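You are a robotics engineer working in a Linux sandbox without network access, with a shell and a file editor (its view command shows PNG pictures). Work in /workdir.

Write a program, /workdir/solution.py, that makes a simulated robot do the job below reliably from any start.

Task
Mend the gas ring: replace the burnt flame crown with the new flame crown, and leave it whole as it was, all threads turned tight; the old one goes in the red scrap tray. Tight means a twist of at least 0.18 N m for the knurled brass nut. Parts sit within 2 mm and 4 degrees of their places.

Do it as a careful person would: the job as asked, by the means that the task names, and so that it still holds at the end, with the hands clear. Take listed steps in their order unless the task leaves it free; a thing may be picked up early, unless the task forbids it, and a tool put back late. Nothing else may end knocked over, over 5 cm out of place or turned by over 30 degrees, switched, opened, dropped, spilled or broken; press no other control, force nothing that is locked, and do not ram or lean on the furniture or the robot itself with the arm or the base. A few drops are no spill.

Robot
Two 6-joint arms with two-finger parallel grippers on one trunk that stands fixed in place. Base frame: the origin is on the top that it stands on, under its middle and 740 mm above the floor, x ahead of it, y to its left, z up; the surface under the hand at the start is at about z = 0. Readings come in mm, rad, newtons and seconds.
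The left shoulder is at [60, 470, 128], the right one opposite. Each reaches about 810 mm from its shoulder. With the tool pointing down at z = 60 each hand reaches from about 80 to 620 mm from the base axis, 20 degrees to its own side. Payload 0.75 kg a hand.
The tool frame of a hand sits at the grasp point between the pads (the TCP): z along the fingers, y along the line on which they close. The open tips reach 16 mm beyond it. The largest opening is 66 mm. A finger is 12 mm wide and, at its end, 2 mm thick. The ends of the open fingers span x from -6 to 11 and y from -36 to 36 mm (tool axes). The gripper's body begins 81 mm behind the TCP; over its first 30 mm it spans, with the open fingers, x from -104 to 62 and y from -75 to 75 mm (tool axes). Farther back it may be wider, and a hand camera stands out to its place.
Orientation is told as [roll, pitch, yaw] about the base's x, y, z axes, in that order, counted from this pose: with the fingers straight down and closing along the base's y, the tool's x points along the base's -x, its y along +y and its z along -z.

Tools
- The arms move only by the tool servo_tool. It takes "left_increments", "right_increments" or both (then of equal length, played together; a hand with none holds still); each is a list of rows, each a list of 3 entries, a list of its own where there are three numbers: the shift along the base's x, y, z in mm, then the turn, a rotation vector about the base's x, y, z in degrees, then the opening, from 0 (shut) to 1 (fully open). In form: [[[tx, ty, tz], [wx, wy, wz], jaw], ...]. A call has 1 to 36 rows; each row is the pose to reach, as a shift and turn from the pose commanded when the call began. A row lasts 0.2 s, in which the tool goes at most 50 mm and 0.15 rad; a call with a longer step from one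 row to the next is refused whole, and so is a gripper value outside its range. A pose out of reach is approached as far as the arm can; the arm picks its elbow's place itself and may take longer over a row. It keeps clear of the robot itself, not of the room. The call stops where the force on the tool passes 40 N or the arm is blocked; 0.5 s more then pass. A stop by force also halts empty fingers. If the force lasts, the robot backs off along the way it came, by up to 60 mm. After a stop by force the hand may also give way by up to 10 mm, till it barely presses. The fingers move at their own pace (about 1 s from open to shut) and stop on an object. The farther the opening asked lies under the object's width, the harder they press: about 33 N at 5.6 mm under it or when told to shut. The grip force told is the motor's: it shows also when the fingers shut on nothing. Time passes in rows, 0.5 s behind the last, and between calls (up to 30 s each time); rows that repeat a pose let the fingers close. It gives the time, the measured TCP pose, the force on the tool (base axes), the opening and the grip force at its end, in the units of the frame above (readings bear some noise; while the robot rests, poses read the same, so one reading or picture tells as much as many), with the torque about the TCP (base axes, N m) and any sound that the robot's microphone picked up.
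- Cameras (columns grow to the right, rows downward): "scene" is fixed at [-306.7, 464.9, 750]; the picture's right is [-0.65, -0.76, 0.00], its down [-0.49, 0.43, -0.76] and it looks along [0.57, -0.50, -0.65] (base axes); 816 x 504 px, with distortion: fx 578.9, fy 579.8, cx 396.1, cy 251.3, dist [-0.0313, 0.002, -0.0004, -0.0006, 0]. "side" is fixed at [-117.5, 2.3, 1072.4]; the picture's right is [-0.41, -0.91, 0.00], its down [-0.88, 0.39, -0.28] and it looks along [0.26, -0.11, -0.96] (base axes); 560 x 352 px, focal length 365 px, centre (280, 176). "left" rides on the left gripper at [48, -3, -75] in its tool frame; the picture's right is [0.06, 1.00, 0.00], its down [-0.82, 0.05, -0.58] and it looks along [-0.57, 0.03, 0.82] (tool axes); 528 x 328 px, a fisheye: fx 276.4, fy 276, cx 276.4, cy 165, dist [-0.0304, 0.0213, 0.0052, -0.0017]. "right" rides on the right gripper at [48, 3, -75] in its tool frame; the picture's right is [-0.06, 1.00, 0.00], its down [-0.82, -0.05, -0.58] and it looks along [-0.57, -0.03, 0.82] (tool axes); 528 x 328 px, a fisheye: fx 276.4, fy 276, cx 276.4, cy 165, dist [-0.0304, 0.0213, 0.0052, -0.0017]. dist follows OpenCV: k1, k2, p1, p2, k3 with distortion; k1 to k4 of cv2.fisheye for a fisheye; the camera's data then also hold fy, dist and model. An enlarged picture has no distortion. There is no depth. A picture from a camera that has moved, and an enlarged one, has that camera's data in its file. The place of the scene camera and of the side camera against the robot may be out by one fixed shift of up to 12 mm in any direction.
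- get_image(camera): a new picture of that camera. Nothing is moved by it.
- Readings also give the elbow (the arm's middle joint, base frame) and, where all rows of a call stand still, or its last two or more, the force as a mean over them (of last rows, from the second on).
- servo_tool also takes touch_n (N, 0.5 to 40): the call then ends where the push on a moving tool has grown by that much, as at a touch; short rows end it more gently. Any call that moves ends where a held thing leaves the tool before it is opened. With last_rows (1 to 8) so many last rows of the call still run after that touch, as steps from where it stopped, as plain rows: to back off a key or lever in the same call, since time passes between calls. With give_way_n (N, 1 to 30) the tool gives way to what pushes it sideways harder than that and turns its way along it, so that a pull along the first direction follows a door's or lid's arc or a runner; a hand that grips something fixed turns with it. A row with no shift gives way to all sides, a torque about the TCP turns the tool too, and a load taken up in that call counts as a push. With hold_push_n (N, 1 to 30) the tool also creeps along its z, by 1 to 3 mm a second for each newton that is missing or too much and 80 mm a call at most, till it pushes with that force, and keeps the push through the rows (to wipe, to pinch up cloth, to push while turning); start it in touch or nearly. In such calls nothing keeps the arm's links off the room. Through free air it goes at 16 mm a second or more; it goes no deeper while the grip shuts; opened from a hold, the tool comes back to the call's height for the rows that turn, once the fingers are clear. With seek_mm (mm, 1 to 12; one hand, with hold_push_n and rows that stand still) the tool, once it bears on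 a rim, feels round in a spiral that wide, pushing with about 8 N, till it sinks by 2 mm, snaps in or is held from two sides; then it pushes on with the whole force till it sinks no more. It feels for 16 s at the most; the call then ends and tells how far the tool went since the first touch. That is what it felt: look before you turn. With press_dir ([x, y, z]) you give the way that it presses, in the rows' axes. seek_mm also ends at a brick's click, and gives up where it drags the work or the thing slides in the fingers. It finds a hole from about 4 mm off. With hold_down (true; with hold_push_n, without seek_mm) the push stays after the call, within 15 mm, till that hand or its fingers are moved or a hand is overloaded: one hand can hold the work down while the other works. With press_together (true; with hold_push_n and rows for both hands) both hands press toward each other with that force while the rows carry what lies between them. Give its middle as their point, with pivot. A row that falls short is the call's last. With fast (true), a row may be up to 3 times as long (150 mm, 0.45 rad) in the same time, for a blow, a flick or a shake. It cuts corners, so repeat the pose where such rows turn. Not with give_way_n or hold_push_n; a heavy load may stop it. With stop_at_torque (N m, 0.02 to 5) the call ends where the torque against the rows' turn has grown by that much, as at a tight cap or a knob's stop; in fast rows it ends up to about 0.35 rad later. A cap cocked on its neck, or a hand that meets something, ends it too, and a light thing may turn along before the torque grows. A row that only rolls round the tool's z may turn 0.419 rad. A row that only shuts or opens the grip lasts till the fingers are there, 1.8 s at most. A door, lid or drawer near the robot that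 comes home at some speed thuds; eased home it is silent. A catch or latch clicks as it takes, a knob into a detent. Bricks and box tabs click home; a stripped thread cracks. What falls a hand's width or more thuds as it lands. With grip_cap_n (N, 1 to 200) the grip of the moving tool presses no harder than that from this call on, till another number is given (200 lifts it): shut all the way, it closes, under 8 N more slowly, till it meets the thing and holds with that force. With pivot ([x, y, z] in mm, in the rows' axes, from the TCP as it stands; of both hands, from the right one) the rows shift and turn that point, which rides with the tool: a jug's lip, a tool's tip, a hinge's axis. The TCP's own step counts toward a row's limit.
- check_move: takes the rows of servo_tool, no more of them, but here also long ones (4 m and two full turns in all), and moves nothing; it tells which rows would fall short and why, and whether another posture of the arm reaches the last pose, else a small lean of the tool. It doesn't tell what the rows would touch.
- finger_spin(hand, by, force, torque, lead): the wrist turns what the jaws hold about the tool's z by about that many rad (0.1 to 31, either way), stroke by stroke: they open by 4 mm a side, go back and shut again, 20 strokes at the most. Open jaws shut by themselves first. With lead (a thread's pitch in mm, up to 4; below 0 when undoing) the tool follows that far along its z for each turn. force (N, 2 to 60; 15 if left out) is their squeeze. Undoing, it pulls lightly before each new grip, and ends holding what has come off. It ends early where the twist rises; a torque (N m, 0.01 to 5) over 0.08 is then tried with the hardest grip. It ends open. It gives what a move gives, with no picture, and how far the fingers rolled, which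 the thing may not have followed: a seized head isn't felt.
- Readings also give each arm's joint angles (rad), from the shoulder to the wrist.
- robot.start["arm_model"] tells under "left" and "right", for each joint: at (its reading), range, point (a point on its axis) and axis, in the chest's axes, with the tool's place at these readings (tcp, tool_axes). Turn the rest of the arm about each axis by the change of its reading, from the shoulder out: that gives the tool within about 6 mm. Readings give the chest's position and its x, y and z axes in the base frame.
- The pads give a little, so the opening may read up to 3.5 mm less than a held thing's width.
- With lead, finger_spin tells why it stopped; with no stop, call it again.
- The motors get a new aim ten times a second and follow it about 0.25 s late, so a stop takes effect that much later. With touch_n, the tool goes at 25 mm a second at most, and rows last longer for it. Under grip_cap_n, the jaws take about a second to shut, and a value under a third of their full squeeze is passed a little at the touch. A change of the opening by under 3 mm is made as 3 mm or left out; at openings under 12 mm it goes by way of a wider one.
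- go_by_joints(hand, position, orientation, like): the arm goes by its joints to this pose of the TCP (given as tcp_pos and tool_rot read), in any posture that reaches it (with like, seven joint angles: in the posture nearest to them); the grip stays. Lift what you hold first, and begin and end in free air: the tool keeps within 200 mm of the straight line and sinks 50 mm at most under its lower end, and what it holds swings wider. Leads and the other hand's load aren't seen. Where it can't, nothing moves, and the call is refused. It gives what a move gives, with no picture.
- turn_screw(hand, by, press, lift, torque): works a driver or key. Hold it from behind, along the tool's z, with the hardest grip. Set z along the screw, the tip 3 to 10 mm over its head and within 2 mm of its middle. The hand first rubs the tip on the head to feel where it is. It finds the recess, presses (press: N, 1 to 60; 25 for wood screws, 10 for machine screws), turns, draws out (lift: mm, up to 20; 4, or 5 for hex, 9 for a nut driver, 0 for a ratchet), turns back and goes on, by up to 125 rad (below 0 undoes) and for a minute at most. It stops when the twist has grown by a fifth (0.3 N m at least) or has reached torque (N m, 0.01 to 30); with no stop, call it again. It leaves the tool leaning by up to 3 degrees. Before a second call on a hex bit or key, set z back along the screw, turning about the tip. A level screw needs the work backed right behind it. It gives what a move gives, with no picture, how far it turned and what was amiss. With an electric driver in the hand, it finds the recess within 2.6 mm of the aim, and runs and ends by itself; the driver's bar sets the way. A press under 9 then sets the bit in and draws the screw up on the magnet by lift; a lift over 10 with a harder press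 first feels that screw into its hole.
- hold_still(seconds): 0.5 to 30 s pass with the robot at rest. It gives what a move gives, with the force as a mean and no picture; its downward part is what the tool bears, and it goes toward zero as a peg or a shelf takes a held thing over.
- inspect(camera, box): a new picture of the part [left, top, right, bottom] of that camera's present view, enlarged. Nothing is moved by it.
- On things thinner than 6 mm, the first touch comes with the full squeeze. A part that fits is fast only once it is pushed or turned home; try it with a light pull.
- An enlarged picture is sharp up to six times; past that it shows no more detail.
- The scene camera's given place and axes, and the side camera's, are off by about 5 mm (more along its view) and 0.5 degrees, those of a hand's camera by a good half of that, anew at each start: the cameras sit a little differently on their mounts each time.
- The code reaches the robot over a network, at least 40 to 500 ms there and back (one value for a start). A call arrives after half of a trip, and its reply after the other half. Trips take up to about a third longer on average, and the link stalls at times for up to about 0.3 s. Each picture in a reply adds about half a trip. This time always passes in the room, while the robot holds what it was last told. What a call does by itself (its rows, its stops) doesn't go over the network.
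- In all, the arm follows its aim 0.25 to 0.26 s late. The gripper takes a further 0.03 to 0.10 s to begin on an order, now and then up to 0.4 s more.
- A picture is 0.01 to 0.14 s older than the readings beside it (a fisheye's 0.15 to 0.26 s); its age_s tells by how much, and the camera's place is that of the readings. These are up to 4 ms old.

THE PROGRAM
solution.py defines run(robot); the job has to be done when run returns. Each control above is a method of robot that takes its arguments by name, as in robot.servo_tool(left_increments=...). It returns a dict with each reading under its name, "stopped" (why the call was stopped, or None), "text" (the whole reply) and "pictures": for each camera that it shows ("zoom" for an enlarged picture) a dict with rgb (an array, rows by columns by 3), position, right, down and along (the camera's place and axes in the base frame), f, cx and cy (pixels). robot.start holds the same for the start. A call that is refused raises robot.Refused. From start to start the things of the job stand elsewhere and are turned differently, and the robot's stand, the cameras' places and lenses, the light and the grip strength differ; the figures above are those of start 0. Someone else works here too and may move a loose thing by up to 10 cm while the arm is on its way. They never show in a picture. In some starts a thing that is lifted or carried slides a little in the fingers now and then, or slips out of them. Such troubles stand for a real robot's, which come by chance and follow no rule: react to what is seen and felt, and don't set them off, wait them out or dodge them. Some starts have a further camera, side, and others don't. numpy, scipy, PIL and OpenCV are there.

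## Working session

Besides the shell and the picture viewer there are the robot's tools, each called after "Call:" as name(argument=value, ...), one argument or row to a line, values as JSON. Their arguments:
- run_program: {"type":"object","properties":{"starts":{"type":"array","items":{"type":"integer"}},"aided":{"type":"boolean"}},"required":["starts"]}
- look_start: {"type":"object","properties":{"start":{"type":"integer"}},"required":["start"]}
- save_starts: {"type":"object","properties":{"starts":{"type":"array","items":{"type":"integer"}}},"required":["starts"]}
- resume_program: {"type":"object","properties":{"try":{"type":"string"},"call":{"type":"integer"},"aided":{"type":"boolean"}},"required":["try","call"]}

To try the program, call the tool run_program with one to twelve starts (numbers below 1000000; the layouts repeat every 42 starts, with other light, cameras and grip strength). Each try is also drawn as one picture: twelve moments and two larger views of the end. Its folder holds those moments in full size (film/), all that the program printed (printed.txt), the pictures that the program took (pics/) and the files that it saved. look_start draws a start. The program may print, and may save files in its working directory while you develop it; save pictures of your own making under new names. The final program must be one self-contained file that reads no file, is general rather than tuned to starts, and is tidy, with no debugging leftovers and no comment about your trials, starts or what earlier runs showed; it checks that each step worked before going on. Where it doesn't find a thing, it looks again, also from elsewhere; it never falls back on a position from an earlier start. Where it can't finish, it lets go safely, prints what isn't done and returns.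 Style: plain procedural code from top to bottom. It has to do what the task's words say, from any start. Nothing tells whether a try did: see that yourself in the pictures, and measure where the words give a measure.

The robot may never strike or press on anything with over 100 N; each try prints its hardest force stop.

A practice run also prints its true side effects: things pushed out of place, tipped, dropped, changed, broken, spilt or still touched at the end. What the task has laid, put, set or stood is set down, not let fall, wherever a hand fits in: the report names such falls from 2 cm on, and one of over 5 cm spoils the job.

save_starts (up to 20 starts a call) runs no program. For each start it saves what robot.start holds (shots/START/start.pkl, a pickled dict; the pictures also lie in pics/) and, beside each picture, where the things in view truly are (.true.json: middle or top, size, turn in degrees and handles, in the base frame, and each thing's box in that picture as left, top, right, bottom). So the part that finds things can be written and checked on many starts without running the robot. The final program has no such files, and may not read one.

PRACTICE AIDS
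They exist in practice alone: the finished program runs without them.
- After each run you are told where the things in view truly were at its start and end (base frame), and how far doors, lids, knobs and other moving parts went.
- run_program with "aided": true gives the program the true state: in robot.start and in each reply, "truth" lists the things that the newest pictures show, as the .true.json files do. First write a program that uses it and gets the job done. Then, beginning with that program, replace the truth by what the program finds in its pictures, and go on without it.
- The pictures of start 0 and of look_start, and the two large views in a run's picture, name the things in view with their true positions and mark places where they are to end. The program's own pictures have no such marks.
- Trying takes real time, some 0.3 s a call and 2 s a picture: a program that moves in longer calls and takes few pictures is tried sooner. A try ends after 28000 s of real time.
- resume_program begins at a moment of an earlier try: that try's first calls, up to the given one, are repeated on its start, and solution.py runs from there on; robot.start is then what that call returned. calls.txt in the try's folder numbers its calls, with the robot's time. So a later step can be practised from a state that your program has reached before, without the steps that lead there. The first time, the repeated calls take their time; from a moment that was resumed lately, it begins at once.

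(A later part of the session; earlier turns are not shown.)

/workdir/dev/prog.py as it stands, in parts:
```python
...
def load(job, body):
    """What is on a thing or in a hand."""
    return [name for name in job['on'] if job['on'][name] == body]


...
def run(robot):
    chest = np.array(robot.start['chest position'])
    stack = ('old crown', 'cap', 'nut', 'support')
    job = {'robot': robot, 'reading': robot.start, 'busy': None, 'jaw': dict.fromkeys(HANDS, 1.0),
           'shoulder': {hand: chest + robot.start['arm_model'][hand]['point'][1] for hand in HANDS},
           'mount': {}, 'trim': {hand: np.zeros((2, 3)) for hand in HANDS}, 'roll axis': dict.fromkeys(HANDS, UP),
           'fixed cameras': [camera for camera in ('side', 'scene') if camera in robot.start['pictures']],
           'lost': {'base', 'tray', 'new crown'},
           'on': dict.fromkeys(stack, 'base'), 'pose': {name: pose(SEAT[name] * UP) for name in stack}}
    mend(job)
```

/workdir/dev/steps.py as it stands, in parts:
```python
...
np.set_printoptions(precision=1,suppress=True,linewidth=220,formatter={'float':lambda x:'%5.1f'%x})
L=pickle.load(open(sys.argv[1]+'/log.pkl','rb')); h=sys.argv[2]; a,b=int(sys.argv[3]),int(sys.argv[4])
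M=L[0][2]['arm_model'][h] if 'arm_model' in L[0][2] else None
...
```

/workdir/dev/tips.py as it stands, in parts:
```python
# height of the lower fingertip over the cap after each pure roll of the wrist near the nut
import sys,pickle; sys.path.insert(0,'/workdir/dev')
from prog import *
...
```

Call:
run_program(
  starts=[84,85,86,88,92,96,99,103,105,109,111,113],
  aided=true,
)

```text
start 84: the program ran to its end; ended at 1022 s after 817 calls; force stops 0; side effects: none; picture: runs/037_start84/film.png
truly, at the start (base frame, mm): cast iron gas ring middle [268.0, -57.0, 41.0], turned -117.0 degrees; new flame crown middle [196.0, 329.0, 7.0], turned 173.0 degrees; enamel burner cap middle [287.0, -21.0, 65.0], turned -117.0 degrees; pan support middle [287.0, -21.0, 75.0], turned -117.0 degrees; knurled brass nut middle [287.0, -21.0, 76.0], turned -117.0 degrees; burnt flame crown middle [287.0, -21.0, 53.0], turned -117.0 degrees; scrap top [304.0, -487.0, 4.0], turned -72.0 degrees; leaflet middle [534.0, -191.0, 133.0], turned -88.0 degrees; red scrap tray middle [304.0, -487.0, 13.0], turned -72.0 degrees
truly, at the end (base frame, mm): cast iron gas ring middle [267.0, -57.0, 41.0], turned -117.0 degrees; new flame crown middle [286.0, -22.0, 53.0], turned 153.0 degrees; enamel burner cap middle [286.0, -21.0, 64.0], turned -111.0 degrees; pan support middle [286.0, -22.0, 75.0], turned -117.0 degrees; knurled brass nut middle [286.0, -21.0, 75.0], turned 115.0 degrees; burnt flame crown middle [304.0, -485.0, 11.0], turned -176.0 degrees; scrap top [304.0, -487.0, 4.0], turned -72.0 degrees; short mould end middle [360.0, 482.0, 35.0], turned 0.0 degrees; red scrap tray middle [304.0, -487.0, 13.0], turned -72.0 degrees;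 short mould end middle [360.0, 538.0, 35.0], turned 0.0 degrees; draining block middle [360.0, 510.0, 10.0], turned -90.0 degrees; leaflet middle [534.0, -191.0, 133.0], turned -88.0 degrees
The gas ring is mended.
calls 817 cpu 39

start 85: the program ran to its end; ended at 1067 s after 807 calls; force stops 0; side effects: none; picture: runs/037_start85/film.png
truly, at the start (base frame, mm): cast iron gas ring middle [280.0, -131.0, 41.0], turned -98.0 degrees; new flame crown middle [109.0, 45.0, 7.0], turned 32.0 degrees; enamel burner cap middle [286.0, -91.0, 65.0], turned -98.0 degrees; pan support middle [286.0, -91.0, 75.0], turned -98.0 degrees; knurled brass nut middle [286.0, -91.0, 76.0], turned -98.0 degrees; burnt flame crown middle [286.0, -91.0, 53.0], turned -98.0 degrees; scrap top [260.0, -417.0, 4.0], turned -100.0 degrees; short mould end middle [310.0, 582.0, 35.0], turned 0.0 degrees; red scrap tray middle [260.0, -417.0, 13.0], turned -100.0 degrees; short mould end middle [310.0, 638.0, 35.0], turned 0.0 degrees; draining block middle [310.0, 610.0, 10.0], turned -90.0 degrees
truly, at the end (base frame, mm): cast iron gas ring middle [280.0, -133.0, 41.0], turned -98.0 degrees; new flame crown middle [285.0, -93.0, 53.0], turned 27.0 degrees; enamel burner cap middle [284.0, -93.0, 64.0], turned -119.0 degrees; pan support middle [285.0, -93.0, 75.0], turned -98.0 degrees; knurled brass nut middle [285.0, -93.0, 75.0], turned 93.0 degrees; burnt flame crown middle [255.0, -414.0, 11.0], turned -144.0 degrees; scrap top [260.0, -417.0, 4.0], turned -100.0 degrees; red scrap tray middle [260.0, -417.0, 13.0], turned -100.0 degrees; short mould end middle [310.0, 582.0, 35.0], turned 0.0 degrees; draining block middle [310.0, 610.0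, 10.0], turned -90.0 degrees; short mould end middle [310.0, 638.0, 35.0], turned 0.0 degrees
The gas ring is mended.
calls 807 cpu 39

start 86: the program ran to its end; ended at 1317 s after 834 calls; force stops 0; side effects: none; picture: runs/037_start86/film.png
truly, at the start (base frame, mm): cast iron gas ring middle [261.0, -66.0, 41.0], turned -98.0 degrees; new flame crown middle [176.0, 185.0, 7.0], turned -41.0 degrees; enamel burner cap middle [267.0, -26.0, 65.0], turned -98.0 degrees; pan support middle [267.0, -26.0, 75.0], turned -98.0 degrees; knurled brass nut middle [267.0, -26.0, 76.0], turned -98.0 degrees; burnt flame crown middle [267.0, -26.0, 53.0], turned -98.0 degrees; scrap top [491.0, -404.0, 4.0], turned -62.0 degrees; leaflet middle [559.0, 15.0, 133.0], turned -82.0 degrees; red scrap tray middle [491.0, -404.0, 13.0], turned -62.0 degrees
truly, at the end (base frame, mm): cast iron gas ring middle [259.0, -69.0, 41.0], turned -98.0 degrees; new flame crown middle [264.0, -30.0, 53.0], turned -38.0 degrees; enamel burner cap middle [265.0, -28.0, 64.0], turned -97.0 degrees; pan support middle [265.0, -29.0, 75.0], turned -97.0 degrees; knurled brass nut middle [265.0, -29.0, 75.0], turned 149.0 degrees; burnt flame crown middle [491.0, -404.0, 11.0], turned -152.0 degrees; scrap top [491.0, -404.0, 4.0], turned -62.0 degrees; short mould end middle [360.0, 582.0, 35.0], turned 0.0 degrees; red scrap tray middle [491.0, -404.0, 13.0], turned -62.0 degrees; draining block middle [360.0, 610.0, 10.0], turned -90.0 degrees; short mould end middle [360.0, 638.0, 35.0], turned 0.0 degrees
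The gas ring is mended.
calls 834 cpu 39

start 88: the program ran to its end; ended at 1134 s after 874 calls; force stops 0; side effects: none; picture: runs/037_start88/film.png
truly, at the start (base frame, mm): cast iron gas ring middle [244.0, 36.0, 41.0], turned -145.0 degrees; new flame crown middle [311.0, 325.0, 7.0], turned 26.0 degrees; enamel burner cap middle [277.0, 59.0, 65.0], turned -145.0 degrees; pan support middle [277.0, 59.0, 75.0], turned -145.0 degrees; knurled brass nut middle [277.0, 59.0, 76.0], turned -145.0 degrees; burnt flame crown middle [277.0, 59.0, 53.0], turned -145.0 degrees; scrap top [331.0, -389.0, 4.0], turned -126.0 degrees; leaflet middle [598.0, -120.0, 133.0], turned -83.0 degrees; red scrap tray middle [331.0, -389.0, 13.0], turned -126.0 degrees
truly, at the end (base frame, mm): cast iron gas ring middle [243.0, 39.0, 41.0], turned -145.0 degrees; new flame crown middle [276.0, 62.0, 53.0], turned 6.0 degrees; enamel burner cap middle [276.0, 61.0, 64.0], turned 117.0 degrees; pan support middle [276.0, 61.0, 75.0], turned -145.0 degrees; knurled brass nut middle [276.0, 62.0, 75.0], turned 144.0 degrees; burnt flame crown middle [333.0, -384.0, 11.0], turned 160.0 degrees; scrap top [332.0, -389.0, 4.0], turned -126.0 degrees; red scrap tray middle [332.0, -389.0, 13.0], turned -126.0 degrees; short mould end middle [360.0, 582.0, 35.0], turned 0.0 degrees; draining block middle [360.0, 610.0, 10.0], turned -90.0 degrees; short mould end middle [360.0, 638.0, 35.0], turned 0.0 degrees; leaflet middle [598.0, -120.0, 133.0], turned -83.0 degrees
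The gas ring is mended.
calls 874 cpu 38

start 92: the program ran to its end; ended at 1206 s after 811 calls; force stops 0; side effects: none; picture: runs/037_start92/film.png
truly, at the start (base frame, mm): cast iron gas ring middle [218.0, -65.0, 41.0], turned -44.0 degrees; new flame crown middle [324.0, 211.0, 7.0], turned 53.0 degrees; enamel burner cap middle [189.0, -37.0, 65.0], turned -44.0 degrees; pan support middle [189.0, -37.0, 75.0], turned -44.0 degrees; knurled brass nut middle [189.0, -37.0, 76.0], turned -44.0 degrees; burnt flame crown middle [189.0, -37.0, 53.0], turned -44.0 degrees; scrap top [292.0, -403.0, 4.0], turned -85.0 degrees; leaflet middle [569.0, -122.0, 133.0], turned -99.0 degrees; red scrap tray middle [292.0, -403.0, 13.0], turned -85.0 degrees
truly, at the end (base frame, mm): cast iron gas ring middle [217.0, -67.0, 41.0], turned -44.0 degrees; new flame crown middle [189.0, -38.0, 53.0], turned 16.0 degrees; enamel burner cap middle [188.0, -38.0, 64.0], turned -45.0 degrees; pan support middle [188.0, -39.0, 75.0], turned -44.0 degrees; knurled brass nut middle [188.0, -39.0, 75.0], turned 120.0 degrees; burnt flame crown middle [291.0, -404.0, 11.0], turned -100.0 degrees; scrap top [292.0, -403.0, 4.0], turned -85.0 degrees; red scrap tray middle [292.0, -403.0, 13.0], turned -85.0 degrees; short mould end middle [360.0, 582.0, 35.0], turned 0.0 degrees; draining block middle [360.0, 610.0, 10.0], turned -90.0 degrees; short mould end middle [360.0, 638.0, 35.0], turned 0.0 degrees; leaflet middle [569.0, -122.0, 133.0], turned -99.0 degrees
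The gas ring is mended.
calls 811 cpu 37

start 96: the program ran to its end; ended at 1628 s after 967 calls; force stops 0; side effects: none; picture: runs/037_start96/film.png
truly, at the start (base frame, mm): cast iron gas ring middle [266.0, 20.0, 41.0], turned -64.0 degrees; new flame crown middle [363.0, 305.0, 7.0], turned -120.0 degrees; enamel burner cap middle [248.0, 56.0, 65.0], turned -64.0 degrees; pan support middle [248.0, 56.0, 75.0], turned -64.0 degrees; knurled brass nut middle [248.0, 56.0, 76.0], turned -64.0 degrees; burnt flame crown middle [248.0, 56.0, 53.0], turned -64.0 degrees; scrap top [234.0, -285.0, 4.0], turned -94.0 degrees; leaflet middle [565.0, -135.0, 133.0], turned -88.0 degrees; red scrap tray middle [234.0, -285.0, 13.0], turned -94.0 degrees; short mould end middle [360.0, 582.0, 35.0], turned 0.0 degrees
truly, at the end (base frame, mm): cast iron gas ring middle [270.0, 9.0, 41.0], turned -62.0 degrees; new flame crown middle [250.0, 44.0, 53.0], turned -167.0 degrees; enamel burner cap middle [251.0, 44.0, 64.0], turned 6.0 degrees; pan support middle [251.0, 45.0, 75.0], turned -62.0 degrees; knurled brass nut middle [251.0, 44.0, 75.0], turned 127.0 degrees; burnt flame crown middle [231.0, -284.0, 11.0], turned -79.0 degrees; scrap top [234.0, -285.0, 4.0], turned -94.0 degrees; red scrap tray middle [234.0, -285.0, 13.0], turned -94.0 degrees; short mould end middle [360.0, 582.0, 35.0], turned 0.0 degrees; draining block middle [360.0, 610.0, 10.0], turned -90.0 degrees; short mould end middle [360.0, 638.0, 35.0], turned 0.0 degrees; leaflet middle [565.0, -135.0, 133.0], turned -88.0 degrees
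Bringing the nut to the table: the nut slipped out of the fingers.
Bringing the nut to the table: stopped in row 7 (left hand): the held thing left the tool; the commanded pose is now the measured one.
Bringing the nut to the table: stopped in row 12 (left hand): the held thing left the tool; the commanded pose is now the measured one.
Bringing the new crown to the base: the new crown is not where it was.
The gas ring is mended.
calls 967 cpu 61

start 99: the program ran to its end; ended at 1439 s after 932 calls; force stops 0; side effects: none; picture: runs/037_start99/film.png
truly, at the start (base frame, mm): cast iron gas ring middle [258.0, -57.0, 41.0], turned -77.0 degrees; new flame crown middle [512.0, 239.0, 7.0], turned -96.0 degrees; enamel burner cap middle [249.0, -17.0, 65.0], turned -77.0 degrees; pan support middle [249.0, -17.0, 75.0], turned -77.0 degrees; knurled brass nut middle [249.0, -17.0, 76.0], turned -77.0 degrees; burnt flame crown middle [249.0, -17.0, 53.0], turned -77.0 degrees; scrap top [388.0, -354.0, 4.0], turned -93.0 degrees; red scrap tray middle [388.0, -354.0, 13.0], turned -93.0 degrees; leaflet middle [609.0, -62.0, 133.0], turned -88.0 degrees
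truly, at the end (base frame, mm): cast iron gas ring middle [257.0, -60.0, 41.0], turned -76.0 degrees; new flame crown middle [247.0, -21.0, 53.0], turned -151.0 degrees; enamel burner cap middle [246.0, -21.0, 64.0], turned -13.0 degrees; pan support middle [246.0, -21.0, 75.0], turned -76.0 degrees; knurled brass nut middle [247.0, -21.0, 75.0], turned -154.0 degrees; burnt flame crown middle [390.0, -354.0, 11.0], turned -108.0 degrees; scrap top [390.0, -356.0, 4.0], turned -94.0 degrees; red scrap tray middle [390.0, -356.0, 13.0], turned -94.0 degrees; short mould end middle [360.0, 582.0, 35.0], turned 0.0 degrees; draining block middle [360.0, 610.0, 10.0], turned -90.0 degrees; short mould end middle [360.0, 638.0, 35.0], turned 0.0 degrees
Bringing the cap to the table: the cap slipped out of the fingers.
Bringing the nut to the base: the nut slipped out of the fingers.
The gas ring is mended.
calls 932 cpu 42

start 103: the program ran to its end; ended at 984 s after 626 calls; force stops 1, the hardest at 48 N; side effects: gr support is still touched; picture: runs/037_start103/film.png
truly, at the start (base frame, mm): cast iron gas ring middle [313.0, -99.0, 41.0], turned -119.0 degrees; new flame crown middle [275.0, 178.0, 7.0], turned 151.0 degrees; enamel burner cap middle [333.0, -64.0, 65.0], turned -119.0 degrees; pan support middle [333.0, -64.0, 75.0], turned -119.0 degrees; knurled brass nut middle [333.0, -64.0, 76.0], turned -119.0 degrees; burnt flame crown middle [333.0, -64.0, 53.0], turned -119.0 degrees; scrap top [295.0, -396.0, 4.0], turned -60.0 degrees; leaflet middle [586.0, -155.0, 133.0], turned -88.0 degrees; red scrap tray middle [295.0, -396.0, 13.0], turned -60.0 degrees
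truly, at the end (base frame, mm): cast iron gas ring middle [322.0, -87.0, 41.0], turned -115.0 degrees; new flame crown middle [275.0, 178.0, 7.0], turned 151.0 degrees; enamel burner cap middle [339.0, -50.0, 65.0], turned -115.0 degrees; pan support middle [268.0, -354.0, 259.0], turned -168.0 degrees; knurled brass nut middle [339.0, -50.0, 76.0], turned -115.0 degrees; burnt flame crown middle [339.0, -50.0, 53.0], turned -115.0 degrees; scrap top [295.0, -396.0, 4.0], turned -60.0 degrees; red scrap tray middle [295.0, -396.0, 13.0], turned -60.0 degrees; short mould end middle [360.0, 532.0, 35.0], turned 0.0 degrees; short mould end middle [360.0, 588.0, 35.0], turned 0.0 degrees; draining block middle [360.0, 560.0, 10.0], turned -90.0 degrees; leaflet middle [586.0, -155.0, 133.0], turned -88.0 degrees
Bringing the support to the table: the hand met something.
Bringing the support to the table: the hand met something.
Bringing the support to the table: the hand did not get to its place.
Bringing the support to the table: stopped in row 14 (right hand): the force on the tool passed its limit at 48 N (the readings are from after the stop); the commanded pose is now the measured one.
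Bringing the support to the table: the support slipped out of the fingers.
Bringing the support to the table: the support is nowhere to be seen.
Bringing the support to the table: the support is nowhere to be seen.
Bringing the support to the table: the support is nowhere to be seen.
Not done: bringing the support to the table.
Not done: bringing the nut to the table.
Not done: bringing the cap to the table.
Not done: bringing the old crown to the tray.
Not done: bringing the new crown to the base.
Not done: bringing the cap to the base.
Not done: bringing the nut to the base.
Not done: bringing the support to the base.
calls 626 cpu 127

start 105: the program ran to its end; ended at 1128 s after 792 calls; force stops 0; side effects: none; picture: runs/037_start105/film.png
truly, at the start (base frame, mm): cast iron gas ring middle [242.0, 49.0, 41.0], turned -137.0 degrees; new flame crown middle [329.0, 287.0, 7.0], turned 32.0 degrees; enamel burner cap middle [272.0, 77.0, 65.0], turned -137.0 degrees; pan support middle [272.0, 77.0, 75.0], turned -137.0 degrees; knurled brass nut middle [272.0, 77.0, 76.0], turned -137.0 degrees; burnt flame crown middle [272.0, 77.0, 53.0], turned -137.0 degrees; scrap top [338.0, -421.0, 4.0], turned -67.0 degrees; leaflet middle [529.0, -63.0, 133.0], turned -88.0 degrees; red scrap tray middle [338.0, -421.0, 13.0], turned -67.0 degrees; short mould end middle [360.0, 582.0, 35.0], turned 0.0 degrees; draining block middle [360.0, 610.0, 10.0], turned -90.0 degrees
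truly, at the end (base frame, mm): cast iron gas ring middle [240.0, 53.0, 41.0], turned -136.0 degrees; new flame crown middle [269.0, 81.0, 53.0], turned -1.0 degrees; enamel burner cap middle [269.0, 81.0, 64.0], turned -178.0 degrees; pan support middle [269.0, 82.0, 75.0], turned -136.0 degrees; knurled brass nut middle [269.0, 81.0, 75.0], turned 19.0 degrees; burnt flame crown middle [342.0, -419.0, 11.0], turned 174.0 degrees; scrap top [338.0, -421.0, 4.0], turned -67.0 degrees; red scrap tray middle [338.0, -421.0, 13.0], turned -67.0 degrees; leaflet middle [529.0, -63.0, 133.0], turned -88.0 degrees
The gas ring is mended.
calls 792 cpu 39

start 109: the program ran to its end; ended at 1179 s after 851 calls; force stops 0; side effects: none; picture: runs/037_start109/film.png
truly, at the start (base frame, mm): cast iron gas ring middle [285.0, 27.0, 41.0], turned -95.0 degrees; new flame crown middle [309.0, 241.0, 7.0], turned 109.0 degrees; enamel burner cap middle [288.0, 67.0, 65.0], turned -95.0 degrees; pan support middle [288.0, 67.0, 75.0], turned -95.0 degrees; knurled brass nut middle [288.0, 67.0, 76.0], turned -95.0 degrees; burnt flame crown middle [288.0, 67.0, 53.0], turned -95.0 degrees; scrap top [318.0, -347.0, 4.0], turned -114.0 degrees; leaflet middle [580.0, 92.0, 133.0], turned -101.0 degrees; red scrap tray middle [318.0, -347.0, 13.0], turned -114.0 degrees; short mould end middle [360.0, 582.0, 35.0], turned 0.0 degrees
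truly, at the end (base frame, mm): cast iron gas ring middle [285.0, 28.0, 41.0], turned -95.0 degrees; new flame crown middle [288.0, 69.0, 53.0], turned 115.0 degrees; enamel burner cap middle [288.0, 68.0, 64.0], turned -96.0 degrees; pan support middle [288.0, 68.0, 75.0], turned -94.0 degrees; knurled brass nut middle [288.0, 68.0, 75.0], turned 147.0 degrees; burnt flame crown middle [318.0, -346.0, 11.0], turned -145.0 degrees; scrap top [318.0, -347.0, 4.0], turned -114.0 degrees; red scrap tray middle [318.0, -347.0, 13.0], turned -114.0 degrees; short mould end middle [360.0, 582.0, 35.0], turned 0.0 degrees; draining block middle [360.0, 610.0, 10.0], turned -90.0 degrees; short mould end middle [360.0, 638.0, 35.0], turned 0.0 degrees
The gas ring is mended.
calls 851 cpu 56

start 111: the program ran to its end; ended at 1385 s after 984 calls; force stops 0; side effects: none; picture: runs/037_start111/film.png
truly, at the start (base frame, mm): cast iron gas ring middle [288.0, -96.0, 41.0], turned -36.0 degrees; new flame crown middle [271.0, 300.0, 7.0], turned -124.0 degrees; enamel burner cap middle [256.0, -73.0, 65.0], turned -36.0 degrees; pan support middle [256.0, -73.0, 75.0], turned -36.0 degrees; knurled brass nut middle [256.0, -73.0, 76.0], turned -36.0 degrees; burnt flame crown middle [256.0, -73.0, 53.0], turned -36.0 degrees; scrap top [361.0, -422.0, 4.0], turned -116.0 degrees; red scrap tray middle [361.0, -422.0, 13.0], turned -116.0 degrees; leaflet middle [606.0, -30.0, 133.0], turned -96.0 degrees
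truly, at the end (base frame, mm): cast iron gas ring middle [288.0, -97.0, 41.0], turned -36.0 degrees; new flame crown middle [255.0, -74.0, 53.0], turned -156.0 degrees; enamel burner cap middle [255.0, -74.0, 64.0], turned -38.0 degrees; pan support middle [129.0, -242.0, 19.0], turned -45.0 degrees; knurled brass nut middle [255.0, -74.0, 75.0], turned 112.0 degrees; burnt flame crown middle [361.0, -421.0, 11.0], turned -86.0 degrees; scrap top [361.0, -422.0, 4.0], turned -116.0 degrees; red scrap tray middle [361.0, -422.0, 13.0], turned -116.0 degrees; short mould end middle [360.0, 582.0, 35.0], turned 0.0 degrees; draining block middle [360.0, 610.0, 10.0], turned -90.0 degrees; short mould end middle [360.0, 638.0, 35.0], turned 0.0 degrees
Bringing the nut to the base: the nut slipped out of the fingers.
Bringing the nut to the base: the nut slipped out of the fingers.
Bringing the nut to the base: the nut is not on its stud.
Bringing the nut to the base: the nut is still on its thread.
Bringing the support to the base: the support slipped out of the fingers.
Bringing the support to the base: stopped in row 2 (right hand): the arm was blocked (upper arm on something outside); the commanded pose is now the measured one.
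Bringing the support to the base: stopped in row 2 (right hand): the arm was blocked (upper arm on something outside); the commanded pose is now the measured one.
Bringing the support to the base: stopped in row 2 (right hand): the arm was blocked (upper arm on something outside); the commanded pose is now the measured one.
Bringing the support to the base: stopped in row 3 (right hand): the arm was blocked (upper arm on something outside); the commanded pose is now the measured one.
Bringing the support to the base: stopped in row 2 (right hand): the arm was blocked (upper arm on something outside); the commanded pose is now the measured one.
Bringing the support to the base: stopped in row 2 (right hand): the arm was blocked (upper arm on something outside); the commanded pose is now the measured one.
Bringing the support to the base: stopped in row 3 (right hand): the arm was blocked (upper arm on something outside); the commanded pose is now the measured one.
Not done: bringing the support to the base.
calls 984 cpu 57

start 113: the program ran to its end; ended at 1249 s after 801 calls; force stops 0; side effects: none; picture: runs/037_start113/film.png
truly, at the start (base frame, mm): cast iron gas ring middle [322.0, -150.0, 41.0], turned -106.0 degrees; new flame crown middle [362.0, 368.0, 7.0], turned 100.0 degrees; enamel burner cap middle [333.0, -111.0, 65.0], turned -106.0 degrees; pan support middle [333.0, -111.0, 75.0], turned -106.0 degrees; knurled brass nut middle [333.0, -111.0, 76.0], turned -106.0 degrees; burnt flame crown middle [333.0, -111.0, 53.0], turned -106.0 degrees; scrap top [378.0, -397.0, 4.0], turned -67.0 degrees; red scrap tray middle [378.0, -397.0, 13.0], turned -67.0 degrees; leaflet middle [579.0, 7.0, 133.0], turned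 -92.0 degrees
truly, at the end (base frame, mm): cast iron gas ring middle [322.0, -150.0, 41.0], turned -106.0 degrees; new flame crown middle [333.0, -112.0, 53.0], turned 74.0 degrees; enamel burner cap middle [333.0, -111.0, 64.0], turned -140.0 degrees; pan support middle [333.0, -112.0, 75.0], turned -106.0 degrees; knurled brass nut middle [333.0, -112.0, 75.0], turned -6.0 degrees; burnt flame crown middle [378.0, -395.0, 11.0], turned -142.0 degrees; scrap top [378.0, -397.0, 4.0], turned -67.0 degrees; red scrap tray middle [378.0, -397.0, 13.0], turned -67.0 degrees; short mould end middle [360.0, 582.0, 35.0], turned 0.0 degrees; draining block middle [360.0, 610.0, 10.0], turned -90.0 degrees
The gas ring is mended.
calls 801 cpu 35
```

View /workdir/runs/037_start103/film.png

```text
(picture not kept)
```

```bash
cd /workdir; n=$(grep -n "TROUBLE" runs/037_start103/trace.txt | head -1 | cut -d: -f1); head -$((n+3)) runs/037_start103/trace.txt | grep -v "fit +tray\|fit +new\|fit fingers" | cut -c1-150 | tail -70
```

```text
   8   spot  side tray
  10   spot  side new crown
  12   reach_round  right support 0
  14    choose_roll  right support 0 [,]
  14    = choose_roll 90
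  17    settle [358.6 -50.7 135. ] 5 calls 1 left [ 0.41 -1.69  0.4   0.98  0.71 -0.78] F [-1.7 -2.5 -0.5]
  17    observe  right support 110
  19       fit +base q 0.04 n 1474 at [340.92 -79.67  77.86] yaw -31.5 moved [-1.6  -0.17  7.86 -2.7  -0.96 -2.33]
  19       fit +base q 0.85 n 1527 at [330.91 -62.21  70.89] yaw -28.6 moved [-0.54 -2.08  0.89  1.31  0.91 -4.41]
  19       fit +base q 0.85 n 1522 at [330.91 -62.21  70.89] yaw -28.6 moved [-0.54 -2.08  0.89  1.35  0.85  0.59]
  19       fit +base q 0.59 n 1495 at [330.9  -62.2   70.89] yaw -68.6 moved [-0.55 -2.07  0.89  1.34  0.84  0.54]
  19       fit +base q 0.83 n 951 at [330.92 -62.19  70.93] yaw -28.5 moved [ 0.01  0.01  0.04 -0.    0.03  0.05]
  19       trim [-0.84 -1.5   0.58]
  19       fit support q 0.89 n 585 at [331.94 -63.69  55.83] yaw -28.6 moved [ 0.04 -0.   -0.17 -0.04 -0.11 -0.1 ]
  19       fit support q 0.91 n 581 at [331.9  -63.72  56.  ] yaw -28.6 moved [-0.05 -0.03 -0.   -0.   -0.    0.04]
  19       part support [ 0.01 -0.03 56.  ] tilt 0.0 yaw -0.1 True ([333.0, -64.0], [56.0, 94.0], -119.0, 0)
  19    choose_roll  right support 0 [,]
  19    = choose_roll 90
  21    settle [347.7 -34.7 135. ] 5 calls 1 left [-0.7  -1.35 -0.06 -1.1  -0.49  0.23] F [-0.9 -0.8 -0.8]
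  21    observe  right support 30
  23       fit +base q 0.87 n 1476 at [332.18 -63.6   70.6 ] yaw -28.6 moved [ 0.28  0.08  0.6   0.01 -0.14 -0.06]
  23       fit +base q 0.83 n 903 at [332.19 -63.6   70.63] yaw -28.6 moved [ 0.01  0.    0.02 -0.    0.03 -0.02]
  23       trim [-1.51 -1.42  0.65]
  23       fit support q 0.93 n 566 at [332.05 -63.68  56.02] yaw -28.7 moved [-0.01 -0.03  0.02 -0.04 -0.04  0.01]
  23       fit support q 0.92 n 569 at [332.05 -63.66  56.  ] yaw -28.7 moved [-0.    0.01 -0.   -0.   -0.    0.02]
  23       part support [ 0.01 -0.06 56.  ] tilt 0.0 yaw -0.0 True ([333.0, -64.0], [56.0, 94.0], -119.0, 0)
  24    settle [347.9 -34.7 118. ] 2 calls 1 left [ 0.07 -0.4  -1.39 -0.46 -0.16  0.02] F [1.3 1.1 1.5]
  24    observe  right support
  26       fit +base q 0.88 n 1473 at [332.06 -63.54  70.05] yaw -28.7 moved [-0.01  0.07  0.05 -0.05  0.   -0.1 ]
  26       fit +base q 0.82 n 925 at [332.06 -63.54  70.08] yaw -28.8 moved [ 0.   -0.    0.04 -0.01  0.04 -0.08]
  26       trim [-1.55 -1.42  0.57]
  26       fit support q 0.94 n 544 at [332.09 -63.54  55.96] yaw -28.8 moved [ 0.    0.   -0.04 -0.   -0.07  0.07]
  26       fit support q 0.94 n 541 at [332.07 -63.55  56.  ] yaw -28.7 moved [-0.02 -0.01  0.    0.   -0.    0.02]
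  26       part support [ 0.   -0.07 56.  ] tilt 0.0 yaw 0.1 True ([333.0, -64.0], [56.0, 94.0], -119.0, 0)
  28    settle [347.9 -34.6 106. ] 1 calls 2 left [-0.07 -0.02  0.95 -0.   -0.01 -0.16] F [0.8 0.8 1.4]
  37    settle [347.9 -34.6  92. ] 1 calls 8 left [-0.37 -0.82 -0.35 -0.22  0.44  0.23] F [ 2.4  2.8 -0.5]
  37    observe  right support
  39       fit +base q 0.85 n 1120 at [332.   -63.7   69.72] yaw -28.9 moved [-0.1  -0.21 -0.28  0.01  0.   -0.08]
  39       fit +base q 0.80 n 732 at [332.01 -63.71  69.72] yaw -28.9 moved [ 0.01 -0.01 -0.    0.03  0.04 -0.05]
  39       trim [-1.27 -1.48  0.57]
  39       fit support q 0.94 n 384 at [332.01 -63.79  56.04] yaw -28.8 moved [ 0.01 -0.    0.04 -0.06 -0.11  0.04]
  39       fit support q 0.93 n 386 at [331.97 -63.76  56.  ] yaw -28.8 moved [-0.04  0.03  0.    0.   -0.    0.03]
  39       part support [-0.03 -0.06 56.  ] tilt 0.0 yaw 0.1 True ([333.0, -64.0], [56.0, 94.0], -119.0, 0)
  47    settle [347.9 -34.8  92. ] 0.8 calls 8 left [-0.43  0.36  1.07  0.75  0.17  0.07] F [-3.  -4.4 -1. ]
  48    jaw 0 -> 5.6 33.2 shift [-0.4  0.4  0.   0.  -0.   0. ]
  48   lift  right support
  49       TRUE support ([332.0, -66.0], [57.0, 96.0], -119.0, 0)
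  50       TRUE support ([332.0, -65.0], [58.0, 97.0], -119.0, 0)
  51       TRUE support ([333.0, -65.0], [61.0, 100.0], -119.0, 0)
  52       TRUE support ([333.0, -64.0], [66.0, 105.0], -119.0, 0)
  53       TRUE support ([334.0, -63.0], [72.0, 111.0], -119.0, 0)
  54       TRUE support ([333.0, -64.0], [74.0, 113.0], -119.0, 0)
  55       TRUE support ([333.0, -64.0], [80.0, 119.0], -119.0, 0)
  56       TRUE support ([333.0, -65.0], [96.0, 136.0], -119.0, 1)
  56    settle [347.9 -34.8 135. ] 4 calls 1 left [ 0.    0.2   3.47  0.68 -0.44 -0.15] F [-1.3 -2.3 -5.9]
  56   set_down  right support table
  56    free_spot  right support []
  56    = free_spot [ 220. -250.    0.]
  57       TRUE support ([323.0, -62.0], [98.0, 138.0], -119.0, 1)
  58       TRUE support ([221.0, -250.0], [114.0, 158.0], -119.0, 2)
  59       TRUE support ([221.0, -252.0], [106.0, 148.0], -119.0, 1)
  60       TRUE support ([222.0, -252.0], [99.0, 138.0], -119.0, 0)
  60    settle [ 236.  -221.1  135. ] 5 calls 2 left [ 0.39  0.83  1.37  0.25 -0.23 -0.18] F [ 0.2 -0.9 -3.2]
  60    observe  right
  62       fit support q 0.85 n 307 at [ 219.75 -250.88   98.88] yaw -28.9 moved [ 0.2   0.15 -0.01  0.1  -0.28 -0.14]
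  63       TRUE support ([222.0, -251.0], [-4.0, 77.0], -118.0, 14)
  63   TROUBLE the hand met something
  63  back_off 
  64   jaw 76.0 -> 66.0 0.0 shift [ 0.    0.    0.   -0.06 -0.1   0.  ]
  66   jaw 66 -> 66.0 0.0 shift [0. 0. 0. 0. 0. 0.]
```

```bash
cd /workdir; export OPENBLAS_NUM_THREADS=1; python3 dev/steps.py runs/037_start103 right 57 80 | cut -c1-170; grep -v "fit +\|jaw\|trim" runs/037_start103/trace.txt | awk '$1>=66 && $1<=125' | cut -c1-140 | grep -v "^ *\(7[89]\|8[0-9]\|9[0-9]\) .*TRUE" | head -60; python3 dev/lg.py 1.0 2 037_start103:61,70
```

```text
57 1.2 3 cmd [-12.9   0.0   3.5   0.0  -0.0  -0.0] mov [-10.2   2.6   2.2   0.0  -0.1   0.0] F [  5.1   7.7  -2.5] 5.6
58 2.8 11 cmd [-101.7 -188.7   1.3   0.6  -0.3  -0.3] mov [-102.9 -188.2  18.4   2.0  -1.4  -0.5] F [  1.6   3.2  -3.1] 5.6
59 1.3 3 cmd [  1.2  -0.5 -17.1  -1.3   1.0   0.2] mov [ -0.4  -1.4  -9.5  -0.5   0.5   0.0] F [ -0.4  -0.5  -2.4] 5.6
60 1.2 3 cmd [  1.6   0.9  -7.6  -0.8   0.4   0.2] mov [  1.2   0.1  -9.0  -1.1   0.7   0.4] F [  0.2  -0.9  -3.2] 5.6
63 2.3 6 cmd [  0.3   0.8 -84.8   0.2   0.0  -0.0] mov [ -0.7   0.2 -79.0   0.4  -0.2  -0.2] F [ -5.0  -4.9  17.2] 3.4
64 1.2 0 cmd [  0.0   0.0   0.0   0.0   0.0   0.0] mov [  0.0  -0.1   0.0   0.0   0.1   0.1] F [ -5.4  -4.9  18.6] 3.4
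65 1.3 0 cmd [  0.0   0.0   0.0   0.0   0.0   0.0] mov [  0.0   0.0   0.0   0.1  -0.1  -0.0] F [ -4.0  -4.0  17.3] 3.4
66 1.2 0 cmd [  0.0   0.0   0.0   0.0   0.0   0.0] mov [  0.0   0.1   0.0   0.0   0.0   0.0] F [ -4.3  -4.2  17.7] 3.4
67 1.8 6 cmd [  0.0   0.0  80.4   0.0   0.0   0.0] mov [ -1.1  -2.1  63.6  -1.5   1.1   0.3] F [  0.3   1.0  -6.7] 3.4
68 1.3 3 cmd [  0.0   0.0  16.8   0.0   0.0   0.0] mov [  0.6   1.2  17.7   0.1   0.1  -0.0] F [ -0.5   0.1  -6.8] 3.4
69 1.2 3 cmd [  1.5   1.5  -0.9   1.1  -0.9  -0.2] mov [  2.9   3.6   2.6   1.4  -1.2   0.0] F [  2.6   2.4  -2.8] 3.4
72 2.5 7 cmd [  0.2   0.3 -95.1 -10.2   9.1  -0.2] mov [  0.1   0.2 -81.3  -8.6   8.1  -0.6] F [ -3.6  -3.7  16.9] 2.2
73 1.2 0 cmd [  0.0   0.0   0.0   0.0   0.0   0.0] mov [  0.0   0.0   0.0   0.0   0.0   0.0] F [ -4.0  -3.9  17.2] 2.2
74 1.2 0 cmd [  0.0   0.0   0.0   0.0   0.0   0.0] mov [  0.0   0.0   0.0   0.0   0.0   0.0] F [ -3.4  -4.7  16.7] 2.2
75 1.3 0 cmd [  0.0   0.0   0.0   0.0   0.0   0.0] mov [  0.0   0.0   0.0  -0.1   0.1   0.0] F [ -3.6  -4.6  16.7] 2.2
76 1.8 6 cmd [  0.0   0.0  77.8   0.0   0.0   0.0] mov [ -1.2  -2.8  59.9  -1.9   1.3   0.2] F [  0.3   0.2  -6.5] 2.2
77 1.2 3 cmd [  0.0   0.0  17.9   0.0   0.0   0.0] mov [  0.4   0.4  18.1   0.1  -0.2   0.1] F [  0.8   0.3  -5.7] 2.2
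78 1.3 3 cmd [  0.9   2.5  -0.2   0.4  -0.0   0.5] mov [  1.2   1.4   1.3   0.3  -0.2  -0.0] F [ -0.4  -1.3  -5.4] 2.2
  67      TRUE support ([221.0, -254.0], [64.0, 140.0], -118.0, 13)
  67  bring  support table
  67   set_down  right support table
  67    free_spot  right support []
  67    = free_spot [ 220. -250.    0.]
  68       TRUE support ([221.0, -253.0], [81.0, 158.0], -118.0, 13)
  68    settle [ 233.8 -223.8  135. ] 5 calls 1 left [-0.6  -1.2  -0.93 -0.06 -0.1   0.  ] F [-0.5  0.1 -6.8]
  69       TRUE support ([224.0, -249.0], [80.0, 162.0], -119.0, 14)
  69    settle [ 235.9 -221.1  135. ] 5 calls 0 left [-1.41 -2.12 -3.53 -0.24  0.26 -0.27] F [ 2.6  2.4 -2.8]
  69    observe  right
  71       fit support q 0.61 n 330 at [ 225.25 -244.5   101.71] yaw -29.1 moved [ 3.54  3.3  -1.81  9.94 -8.83 -0.05]
  72       TRUE support ([224.0, -248.0], [0.0, 91.0], -119.0, 22)
  72   TROUBLE the hand met something
  72  back_off 
  76      TRUE support ([227.0, -243.0], [34.0, 165.0], -121.0, 43)
  76  bring  support table
  76   set_down  right support table
  76    free_spot  right support []
  76    = free_spot [ 220. -250.    0.]
  77       TRUE support ([227.0, -243.0], [52.0, 182.0], -121.0, 43)
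  77    settle [ 236.2 -221.6  135. ] 5 calls 1 left [-0.4  -0.4  -0.23 -0.09  0.18 -0.15] F [ 0.8  0.3 -5.7]
  78    settle [ 237.5 -218.7  135. ] 5 calls 0 left [-0.34  1.14 -1.53  0.1   0.16  0.46] F [-0.4 -1.3 -5.4]
  78    observe  right
  80       fit support q 0.04 n 279 at [ 220.23 -251.54  106.77] yaw -30.0 moved [ 0.06 -0.49 -0.37 -0.01  0.41 -0.62]
  80    free_spot  right support [[ 211.5 -292.2    0. ],[ 214.2 -293.6    0. ],[ 216.8 -295.1    0. ],[ 219.4 -296.5    0. ],[ 222.1 -298. 
  80    = free_spot [ 130. -100.    0.]
  81    settle [147.5 -68.7 135. ] 5 calls 0 left [-3.24  0.44 -1.23 -0.8   1.4  -0.54] F [-1.8 -5.2 -4.9]
  81    observe  right
  83       fit support q 0.04 n 282 at [ 134.59 -101.03  104.88] yaw -28.5 moved [ 0.33 -0.84 -1.11 -0.72  0.39 -0.12]
  83    free_spot  right support [[ 211.5 -292.2    0. ],[ 214.2 -293.6    0. ],[ 216.8 -295.1    0. ],[ 219.4 -296.5    0. ],[ 222.1 -298. 
  83    = free_spot [  60. -230.    0.]
  84    settle [  77.5 -198.7  135. ] 5 calls 0 left [-2.44 -3.56 -2.73 -0.5   0.56  0.48] F [ 1.2  3.9 -2.6]
  84    observe  right
  86       fit support q 0.04 n 284 at [  63.33 -226.29  108.63] yaw -29.5 moved [ 0.86 -0.25  0.74  0.   -0.4  -0.13]
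  86    free_spot  right support [[ 211.5 -292.2    0. ],[ 214.2 -293.6    0. ],[ 216.8 -295.1    0. ],[ 219.4 -296.5    0. ],[ 222.1 -298. 
  86    = free_spot [140.  10.   0.]
  88    settle [157.5  41.3 135. ] 5 calls 1 left [ 1.06 -0.66 -0.93 -0.5   0.36 -0.45] F [-2.1 -9.6 -4.9]
  88    observe  right
  90       fit support q 0.04 n 297 at [138.76   9.38 109.2 ] yaw -29.3 moved [-0.62 -1.4   3.05 -1.68  1.57 -0.79]
 100       TRUE support ([144.0, 13.0], [35.0, 156.0], -121.0, 36)
 101       TRUE support ([143.0, 10.0], [34.0, 152.0], -120.0, 35)
 102       TRUE support ([143.0, 9.0], [33.0, 150.0], -120.0, 35)
 103       TRUE support ([142.0, 9.0], [32.0, 148.0], -120.0, 34)
 104       TRUE support ([142.0, 8.0], [31.0, 148.0], -121.0, 34)
 105       TRUE support ([142.0, 8.0], [31.0, 147.0], -121.0, 34)
 106       TRUE support ([142.0, 7.0], [25.0, 145.0], -121.0, 36)
 107       TRUE support ([142.0, 6.0], [24.0, 144.0], -121.0, 36)
 108       TRUE support ([142.0, 6.0], [23.0, 143.0], -121.0, 36)
 109       TRUE support ([141.0, 3.0], [20.0, 137.0], -121.0, 34)
 110       TRUE support ([141.0, 2.0], [10.0, 130.0], -121.0, 36)
 111       TRUE support ([141.0, 2.0], [8.0, 127.0], -121.0, 36)
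 112       TRUE support ([140.0, 0.0], [8.0, 126.0], -121.0, 35)
 113       TRUE support ([140.0, 0.0], [9.0, 127.0], -121.0, 36)
 114       TRUE support ([140.0, 0.0], [8.0, 130.0], -121.0, 37)
 114   TROUBLE the hand did not get to its place
 114  back_off 
 115      TRUE support ([140.0, 1.0], [7.0, 129.0], -121.0, 37)
 116      TRUE support ([141.0, 1.0], [7.0, 129.0], -121.0, 37)
 118      TRUE support ([140.0, -2.0], [4.0, 123.0], -121.0, 36)
 118  bring  support table
```

```bash
cd /workdir; export OPENBLAS_NUM_THREADS=1; grep -n "TROUBLE\|bring " runs/037_start111/trace.txt | cut -c1-90 | sed -n 7,22p; n=$(grep -n "TROUBLE the support slipped" runs/037_start111/trace.txt | head -1 | cut -d: -f1); sed -n "$((n-8)),$((n+60))p" runs/037_start111/trace.txt | grep -v "fit +\|trim" | cut -c1-150 | head -44
```

```text
745: 491  bring  nut base
784: 517   TROUBLE the nut slipped out of the fingers
790: 523  bring  nut base
867: 555   TROUBLE the nut slipped out of the fingers
873: 561  bring  nut base
1176: 733   TROUBLE the nut is not on its stud
1182: 739  bring  nut base
1225: 773   TROUBLE the nut is still on its thread
1232: 779  bring  nut base
1358: 892  bring  support base
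1393: 921   TROUBLE the support slipped out of the fingers
1400: 927  bring  support base
1403: 929   TROUBLE stopped in row 2 (right hand): the arm was blocked (upper arm on somet
1409: 935  bring  support base
1412: 937   TROUBLE stopped in row 2 (right hand): the arm was blocked (upper arm on somet
1418: 943  bring  support base
 915       TRUE support ([119.0, -248.0], [0.0, 38.0], -36.0, 0)
 916       TRUE support ([119.0, -250.0], [2.0, 41.0], -36.0, 0)
 917       TRUE support ([119.0, -247.0], [5.0, 45.0], -36.0, 1)
 918       TRUE support ([118.0, -245.0], [9.0, 51.0], -36.0, 1)
 919       TRUE support ([119.0, -243.0], [4.0, 58.0], -36.0, 6)
 920       TRUE support ([121.0, -244.0], [10.0, 63.0], -36.0, 6)
 921       TRUE support ([129.0, -242.0], [0.0, 40.0], -45.0, 1)
 921    STOPPED servo_tool stopped in row 6 (right hand): the held thing left the tool; the commanded pose is now the measured one
 921   TROUBLE the support slipped out of the fingers
 921  back_off 
 922      TRUE support ([129.0, -242.0], [0.0, 38.0], -45.0, 0)
 922   jaw 76.1 -> 66.1 0.0 shift [0. 0. 0. 0. 0. 0.]
 924   jaw 66 -> 66.1 0.0 shift [0. 0. 0. 0. 0. 0.]
 925   jaw 10.0 -> 9.9 0.0 shift [ 0.5   0.2   0.    0.08 -0.19  0.11]
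 927   jaw 66 -> 65.8 0.1 shift [-0.1  -0.3   0.   -0.09  0.07  0.  ]
 927  bring  support base
 927   spot_near  support
 929    STOPPED servo_tool stopped in row 2 (right hand): the arm was blocked (upper arm on something outside); the commanded pose is now the measured
 929   TROUBLE stopped in row 2 (right hand): the arm was blocked (upper arm on something outside); the commanded pose is now the measured one
 929  back_off 
 930   jaw 76.1 -> 66.1 0.1 shift [ 0.   0.1  0.  -0.   0.   0. ]
 932   jaw 66 -> 66.1 0.0 shift [0. 0. 0. 0. 0. 0.]
 933   jaw 75.8 -> 65.8 0.1 shift [ 0.    0.    0.    0.11 -0.03 -0.  ]
 935   jaw 66 -> 65.8 0.1 shift [-0.1  0.   0.1 -0.  -0.   0. ]
 935  bring  support base
 935   spot_near  support
 937    STOPPED servo_tool stopped in row 2 (right hand): the arm was blocked (upper arm on something outside); the commanded pose is now the measured
 937   TROUBLE stopped in row 2 (right hand): the arm was blocked (upper arm on something outside); the commanded pose is now the measured one
 937  back_off 
 938   jaw 76.1 -> 66.1 0.0 shift [ 0.   0.1  0.  -0.   0.   0. ]
 940   jaw 66 -> 66.1 0.1 shift [0. 0. 0. 0. 0. 0.]
 941   jaw 75.8 -> 65.8 0.1 shift [ 0.   0.  -0.1  0.   0.   0. ]
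 943   jaw 66 -> 65.8 0.2 shift [0. 0. 0. 0. 0. 0.]
 943  bring  support base
 943   spot_near  support
 945    STOPPED servo_tool stopped in row 2 (right hand): the arm was blocked (upper arm on something outside); the commanded pose is now the measured
 945   TROUBLE stopped in row 2 (right hand): the arm was blocked (upper arm on something outside); the commanded pose is now the measured one
 945  back_off 
 946   jaw 76.1 -> 66.1 0.0 shift [0. 0. 0. 0. 0. 0.]
 948   jaw 66 -> 66.1 0.1 shift [0. 0. 0. 0. 0. 0.]
 949   jaw 75.8 -> 65.8 0.0 shift [ 0.  -0.1 -0.1  0.   0.  -0. ]
 951   jaw 66 -> 65.8 0.1 shift [0. 0. 0. 0. 0. 0.]
 951  bring  support base
 951   spot_near  support
```

View /workdir/runs/037_start111/film.png

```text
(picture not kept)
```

```bash
cd /workdir; export OPENBLAS_NUM_THREADS=1; python3 dev/steps.py runs/037_start111 right 914 929 | cut -c1-170; cat > /tmp/el.py <<'E'
import sys,pickle,glob; sys.path.insert(0,'/workdir/dev')
from prog import *
L=pickle.load(open('runs/037_start111/log.pkl','rb'))
for e in L:
    if e[0]=='call' and e[1] in (896,913,927,928,929,937,945) and 'right_elbow' in e[4]: r=e[4]; print(e[1],r['right_tcp_pos'],r['right_elbow'],r['right_joint angles'])
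M=L[0][2]['arm_model']['right']; print(np.round(M['range'],2).tolist())
# how far back did the elbow go in all runs
for run in sorted(glob.glob('runs/03[3467]_*')):
    L=pickle.load(open(run+'/log.pkl','rb')); R=[e[4] for e in L if e[0]=='call' and 'right_elbow' in e[4]]
    r=min(R,key=lambda r:r['right_elbow'][1]); l=max(R,key=lambda r:r['left_elbow'][1])
    print(run[5:].replace('start',''),int(r['right_elbow'][1]),int(l['left_elbow'][1]),'%.2f'%min(x['right_joint angles'][1] for x in R),end=' | ')
E
python3 /tmp/el.py
```

```text
914 1.6 3 cmd [  0.0   0.0   0.0   0.0   0.0   0.0] mov [ -0.4  -0.7  -0.3   0.0   0.0   0.0] F [  0.3   3.9   3.9] 5.5
915 1.4 3 cmd [  0.0   0.0   5.0   0.0   0.0   0.0] mov [ -0.6  -3.0   0.0  -0.8   0.2  -0.0] F [  0.8   1.5  -5.2] 5.5
916 1.4 3 cmd [  0.4   2.1   5.0   0.6  -0.1  -0.0] mov [ -0.1  -1.7   2.3  -0.3   0.1   0.0] F [  0.1  -0.5  -5.7] 5.5
917 1.4 3 cmd [  0.5   3.3   5.0   1.0  -0.1  -0.0] mov [ -0.3   2.1   4.0   0.8  -0.3   0.0] F [  0.4  -0.2  -7.0] 5.5
918 1.4 3 cmd [  0.7   1.8   5.0   0.5  -0.2   0.0] mov [  0.2   2.3   5.0   0.6   0.1  -0.2] F [ -0.5  -0.2  -5.9] 5.5
919 1.4 3 cmd [  0.6   0.2   5.0   0.1  -0.2  -0.0] mov [  0.0   0.8   4.1   0.2  -0.0   0.2] F [ -0.8  -0.6  -7.6] 5.5
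920 1.3 3 cmd [  0.6  -0.3   5.0  -0.1  -0.2  -0.0] mov [  1.2  -0.4   5.2  -0.1  -0.4   0.2] F [  0.9  -0.6  -7.2] 5.5
921 1.7 6 cmd [ -0.4  -0.1  79.8  -0.3   0.3  -0.2] mov [ -0.3   2.5  81.0   0.1   0.1  -0.3] F [ -0.7  -0.4  -3.1] 0.0
922 1.4 0 cmd [  0.0   0.0   0.0   0.0   0.0   0.0] mov [  0.0  -0.1   0.1  -0.0   0.0  -0.0] F [ -0.2  -0.5   0.0] 0.0
923 1.4 0 cmd [  0.0   0.0   0.0   0.0   0.0   0.0] mov [  0.0   0.0   0.0   0.0   0.0   0.0] F [ -0.6  -1.7  -0.4] 0.0
924 1.3 0 cmd [  0.0   0.0   0.0   0.0   0.0   0.0] mov [  0.0   0.1   0.0   0.0   0.0   0.0] F [ -0.6  -0.8   0.4] 0.0
925 1.6 3 cmd [  0.0   0.0   0.0   0.0   0.0   0.0] mov [  0.5   0.2   0.0   0.1  -0.2   0.1] F [  1.0   0.5   0.3] 9.9
926 1.5 3 cmd [  0.0   0.0   0.0   0.0   0.0   0.0] mov [ -0.1   0.0  -0.1   0.0   0.0   0.0] F [  1.2   0.9   1.1] 9.9
927 2.0 3 cmd [  0.0   0.0   0.0   0.0   0.0   0.0] mov [ -0.1  -0.3   0.0  -0.1   0.1  -0.0] F [  0.1  -0.9  -0.3] 65.8
928 2.4 8 cmd [-33.5 -83.6  28.8  -0.1   0.2  21.6] mov [-31.6 -79.9  21.0  -2.2   1.7  20.8] F [  4.4  13.9  -1.3] 65.8
929 1.2 3 cmd [ -1.9  -3.7   7.8   2.0  -1.4   0.8] mov [  1.2  -1.0  -1.1  -0.4  -0.2   0.1] F [ -0.1   0.1   0.7] 65.8
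896 [252.1, -64.2, 135.2] [122.9, -335.0, 395.0] [1.134, 0.314, 0.0, 1.457, -0.014, 1.342, -0.597]
913 [137.7, -215.2, 34.2] [71.0, -433.0, 431.9] [1.285, -0.072, 0.0, 2.36, -0.019, 0.843, 0.354]
927 [137.7, -213.4, 135.5] [54.9, -487.9, 433.1] [1.29, -0.258, 0.0, 2.162, -0.019, 1.218, 0.351]
928 [106.1, -293.3, 156.5] [33.0, -573.0, 415.0] [1.316, -0.553, 0.0, 2.32, 0.0, 1.398, 0.007]
929 [107.3, -294.3, 155.4] [33.0, -573.0, 415.0] [1.314, -0.552, 0.0, 2.323, -0.005, 1.4, 0.005]
937 [108.1, -295.8, 155.7] [33.0, -573.0, 415.0] [1.316, -0.552, 0.0, 2.321, -0.012, 1.405, 0.019]
945 [108.5, -296.0, 155.6] [33.0, -573.0, 415.0] [1.318, -0.552, 0.0, 2.321, -0.017, 1.405, 0.019]
[[-3.05, 3.05], [-1.82, 1.22], [0.0, 0.0], [0.03, 3.11], [-3.05, 3.05], [-1.83, 2.2], [-3.05, 3.05]]
033_16 -518 507 -0.45 | 033_26 -551 507 -0.69 | 033_3 -504 529 -0.43 | 033_4 -502 508 -0.42 | 033_5 -509 504 -0.45 | 033_6 -501 504 -0.42 | 034_49 -506 501 -0.45 | 034_51 -508 505 -0.43 | 034_52 -513 508 -0.51 | 034_53 -505 504 -0.45 | 034_54 -529 502 -0.47 | 034_55 -505 504 -0.54 | 034_59 -503 501 -0.59 | 034_60 -502 506 -0.42 | 034_63 -503 506 -0.50 | 034_64 -502 526 -0.43 | 036_56 -510 532 -0.45 | 036_59 -501 502 -0.58 | 036_61 -513 508 -0.45 | 036_62 -502 507 -0.42 | 036_65 -504 503 -0.66 | 036_66 -506 517 -0.46 | 036_67 -510 506 -0.46 | 036_69 -507 508 -0.44 | 036_70 -545 510 -0.72 | 036_71 -517 504 -0.43 | 037_103 -531 504 -0.45 | 037_105 -503 505 -0.49 | 037_109 -506 506 -0.44 | 037_111 -574 510 -0.55 | 037_113 -511 505 -0.42 | 037_84 -502 566 -0.42 | 037_85 -548 505 -0.53 | 037_86 -502 509 -0.43 | 037_88 -501 514 -0.42 | 037_92 -509 503 -0.45 | 037_96 -526 504 -0.46 | 037_99 -525 509 -0.43 | 
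```

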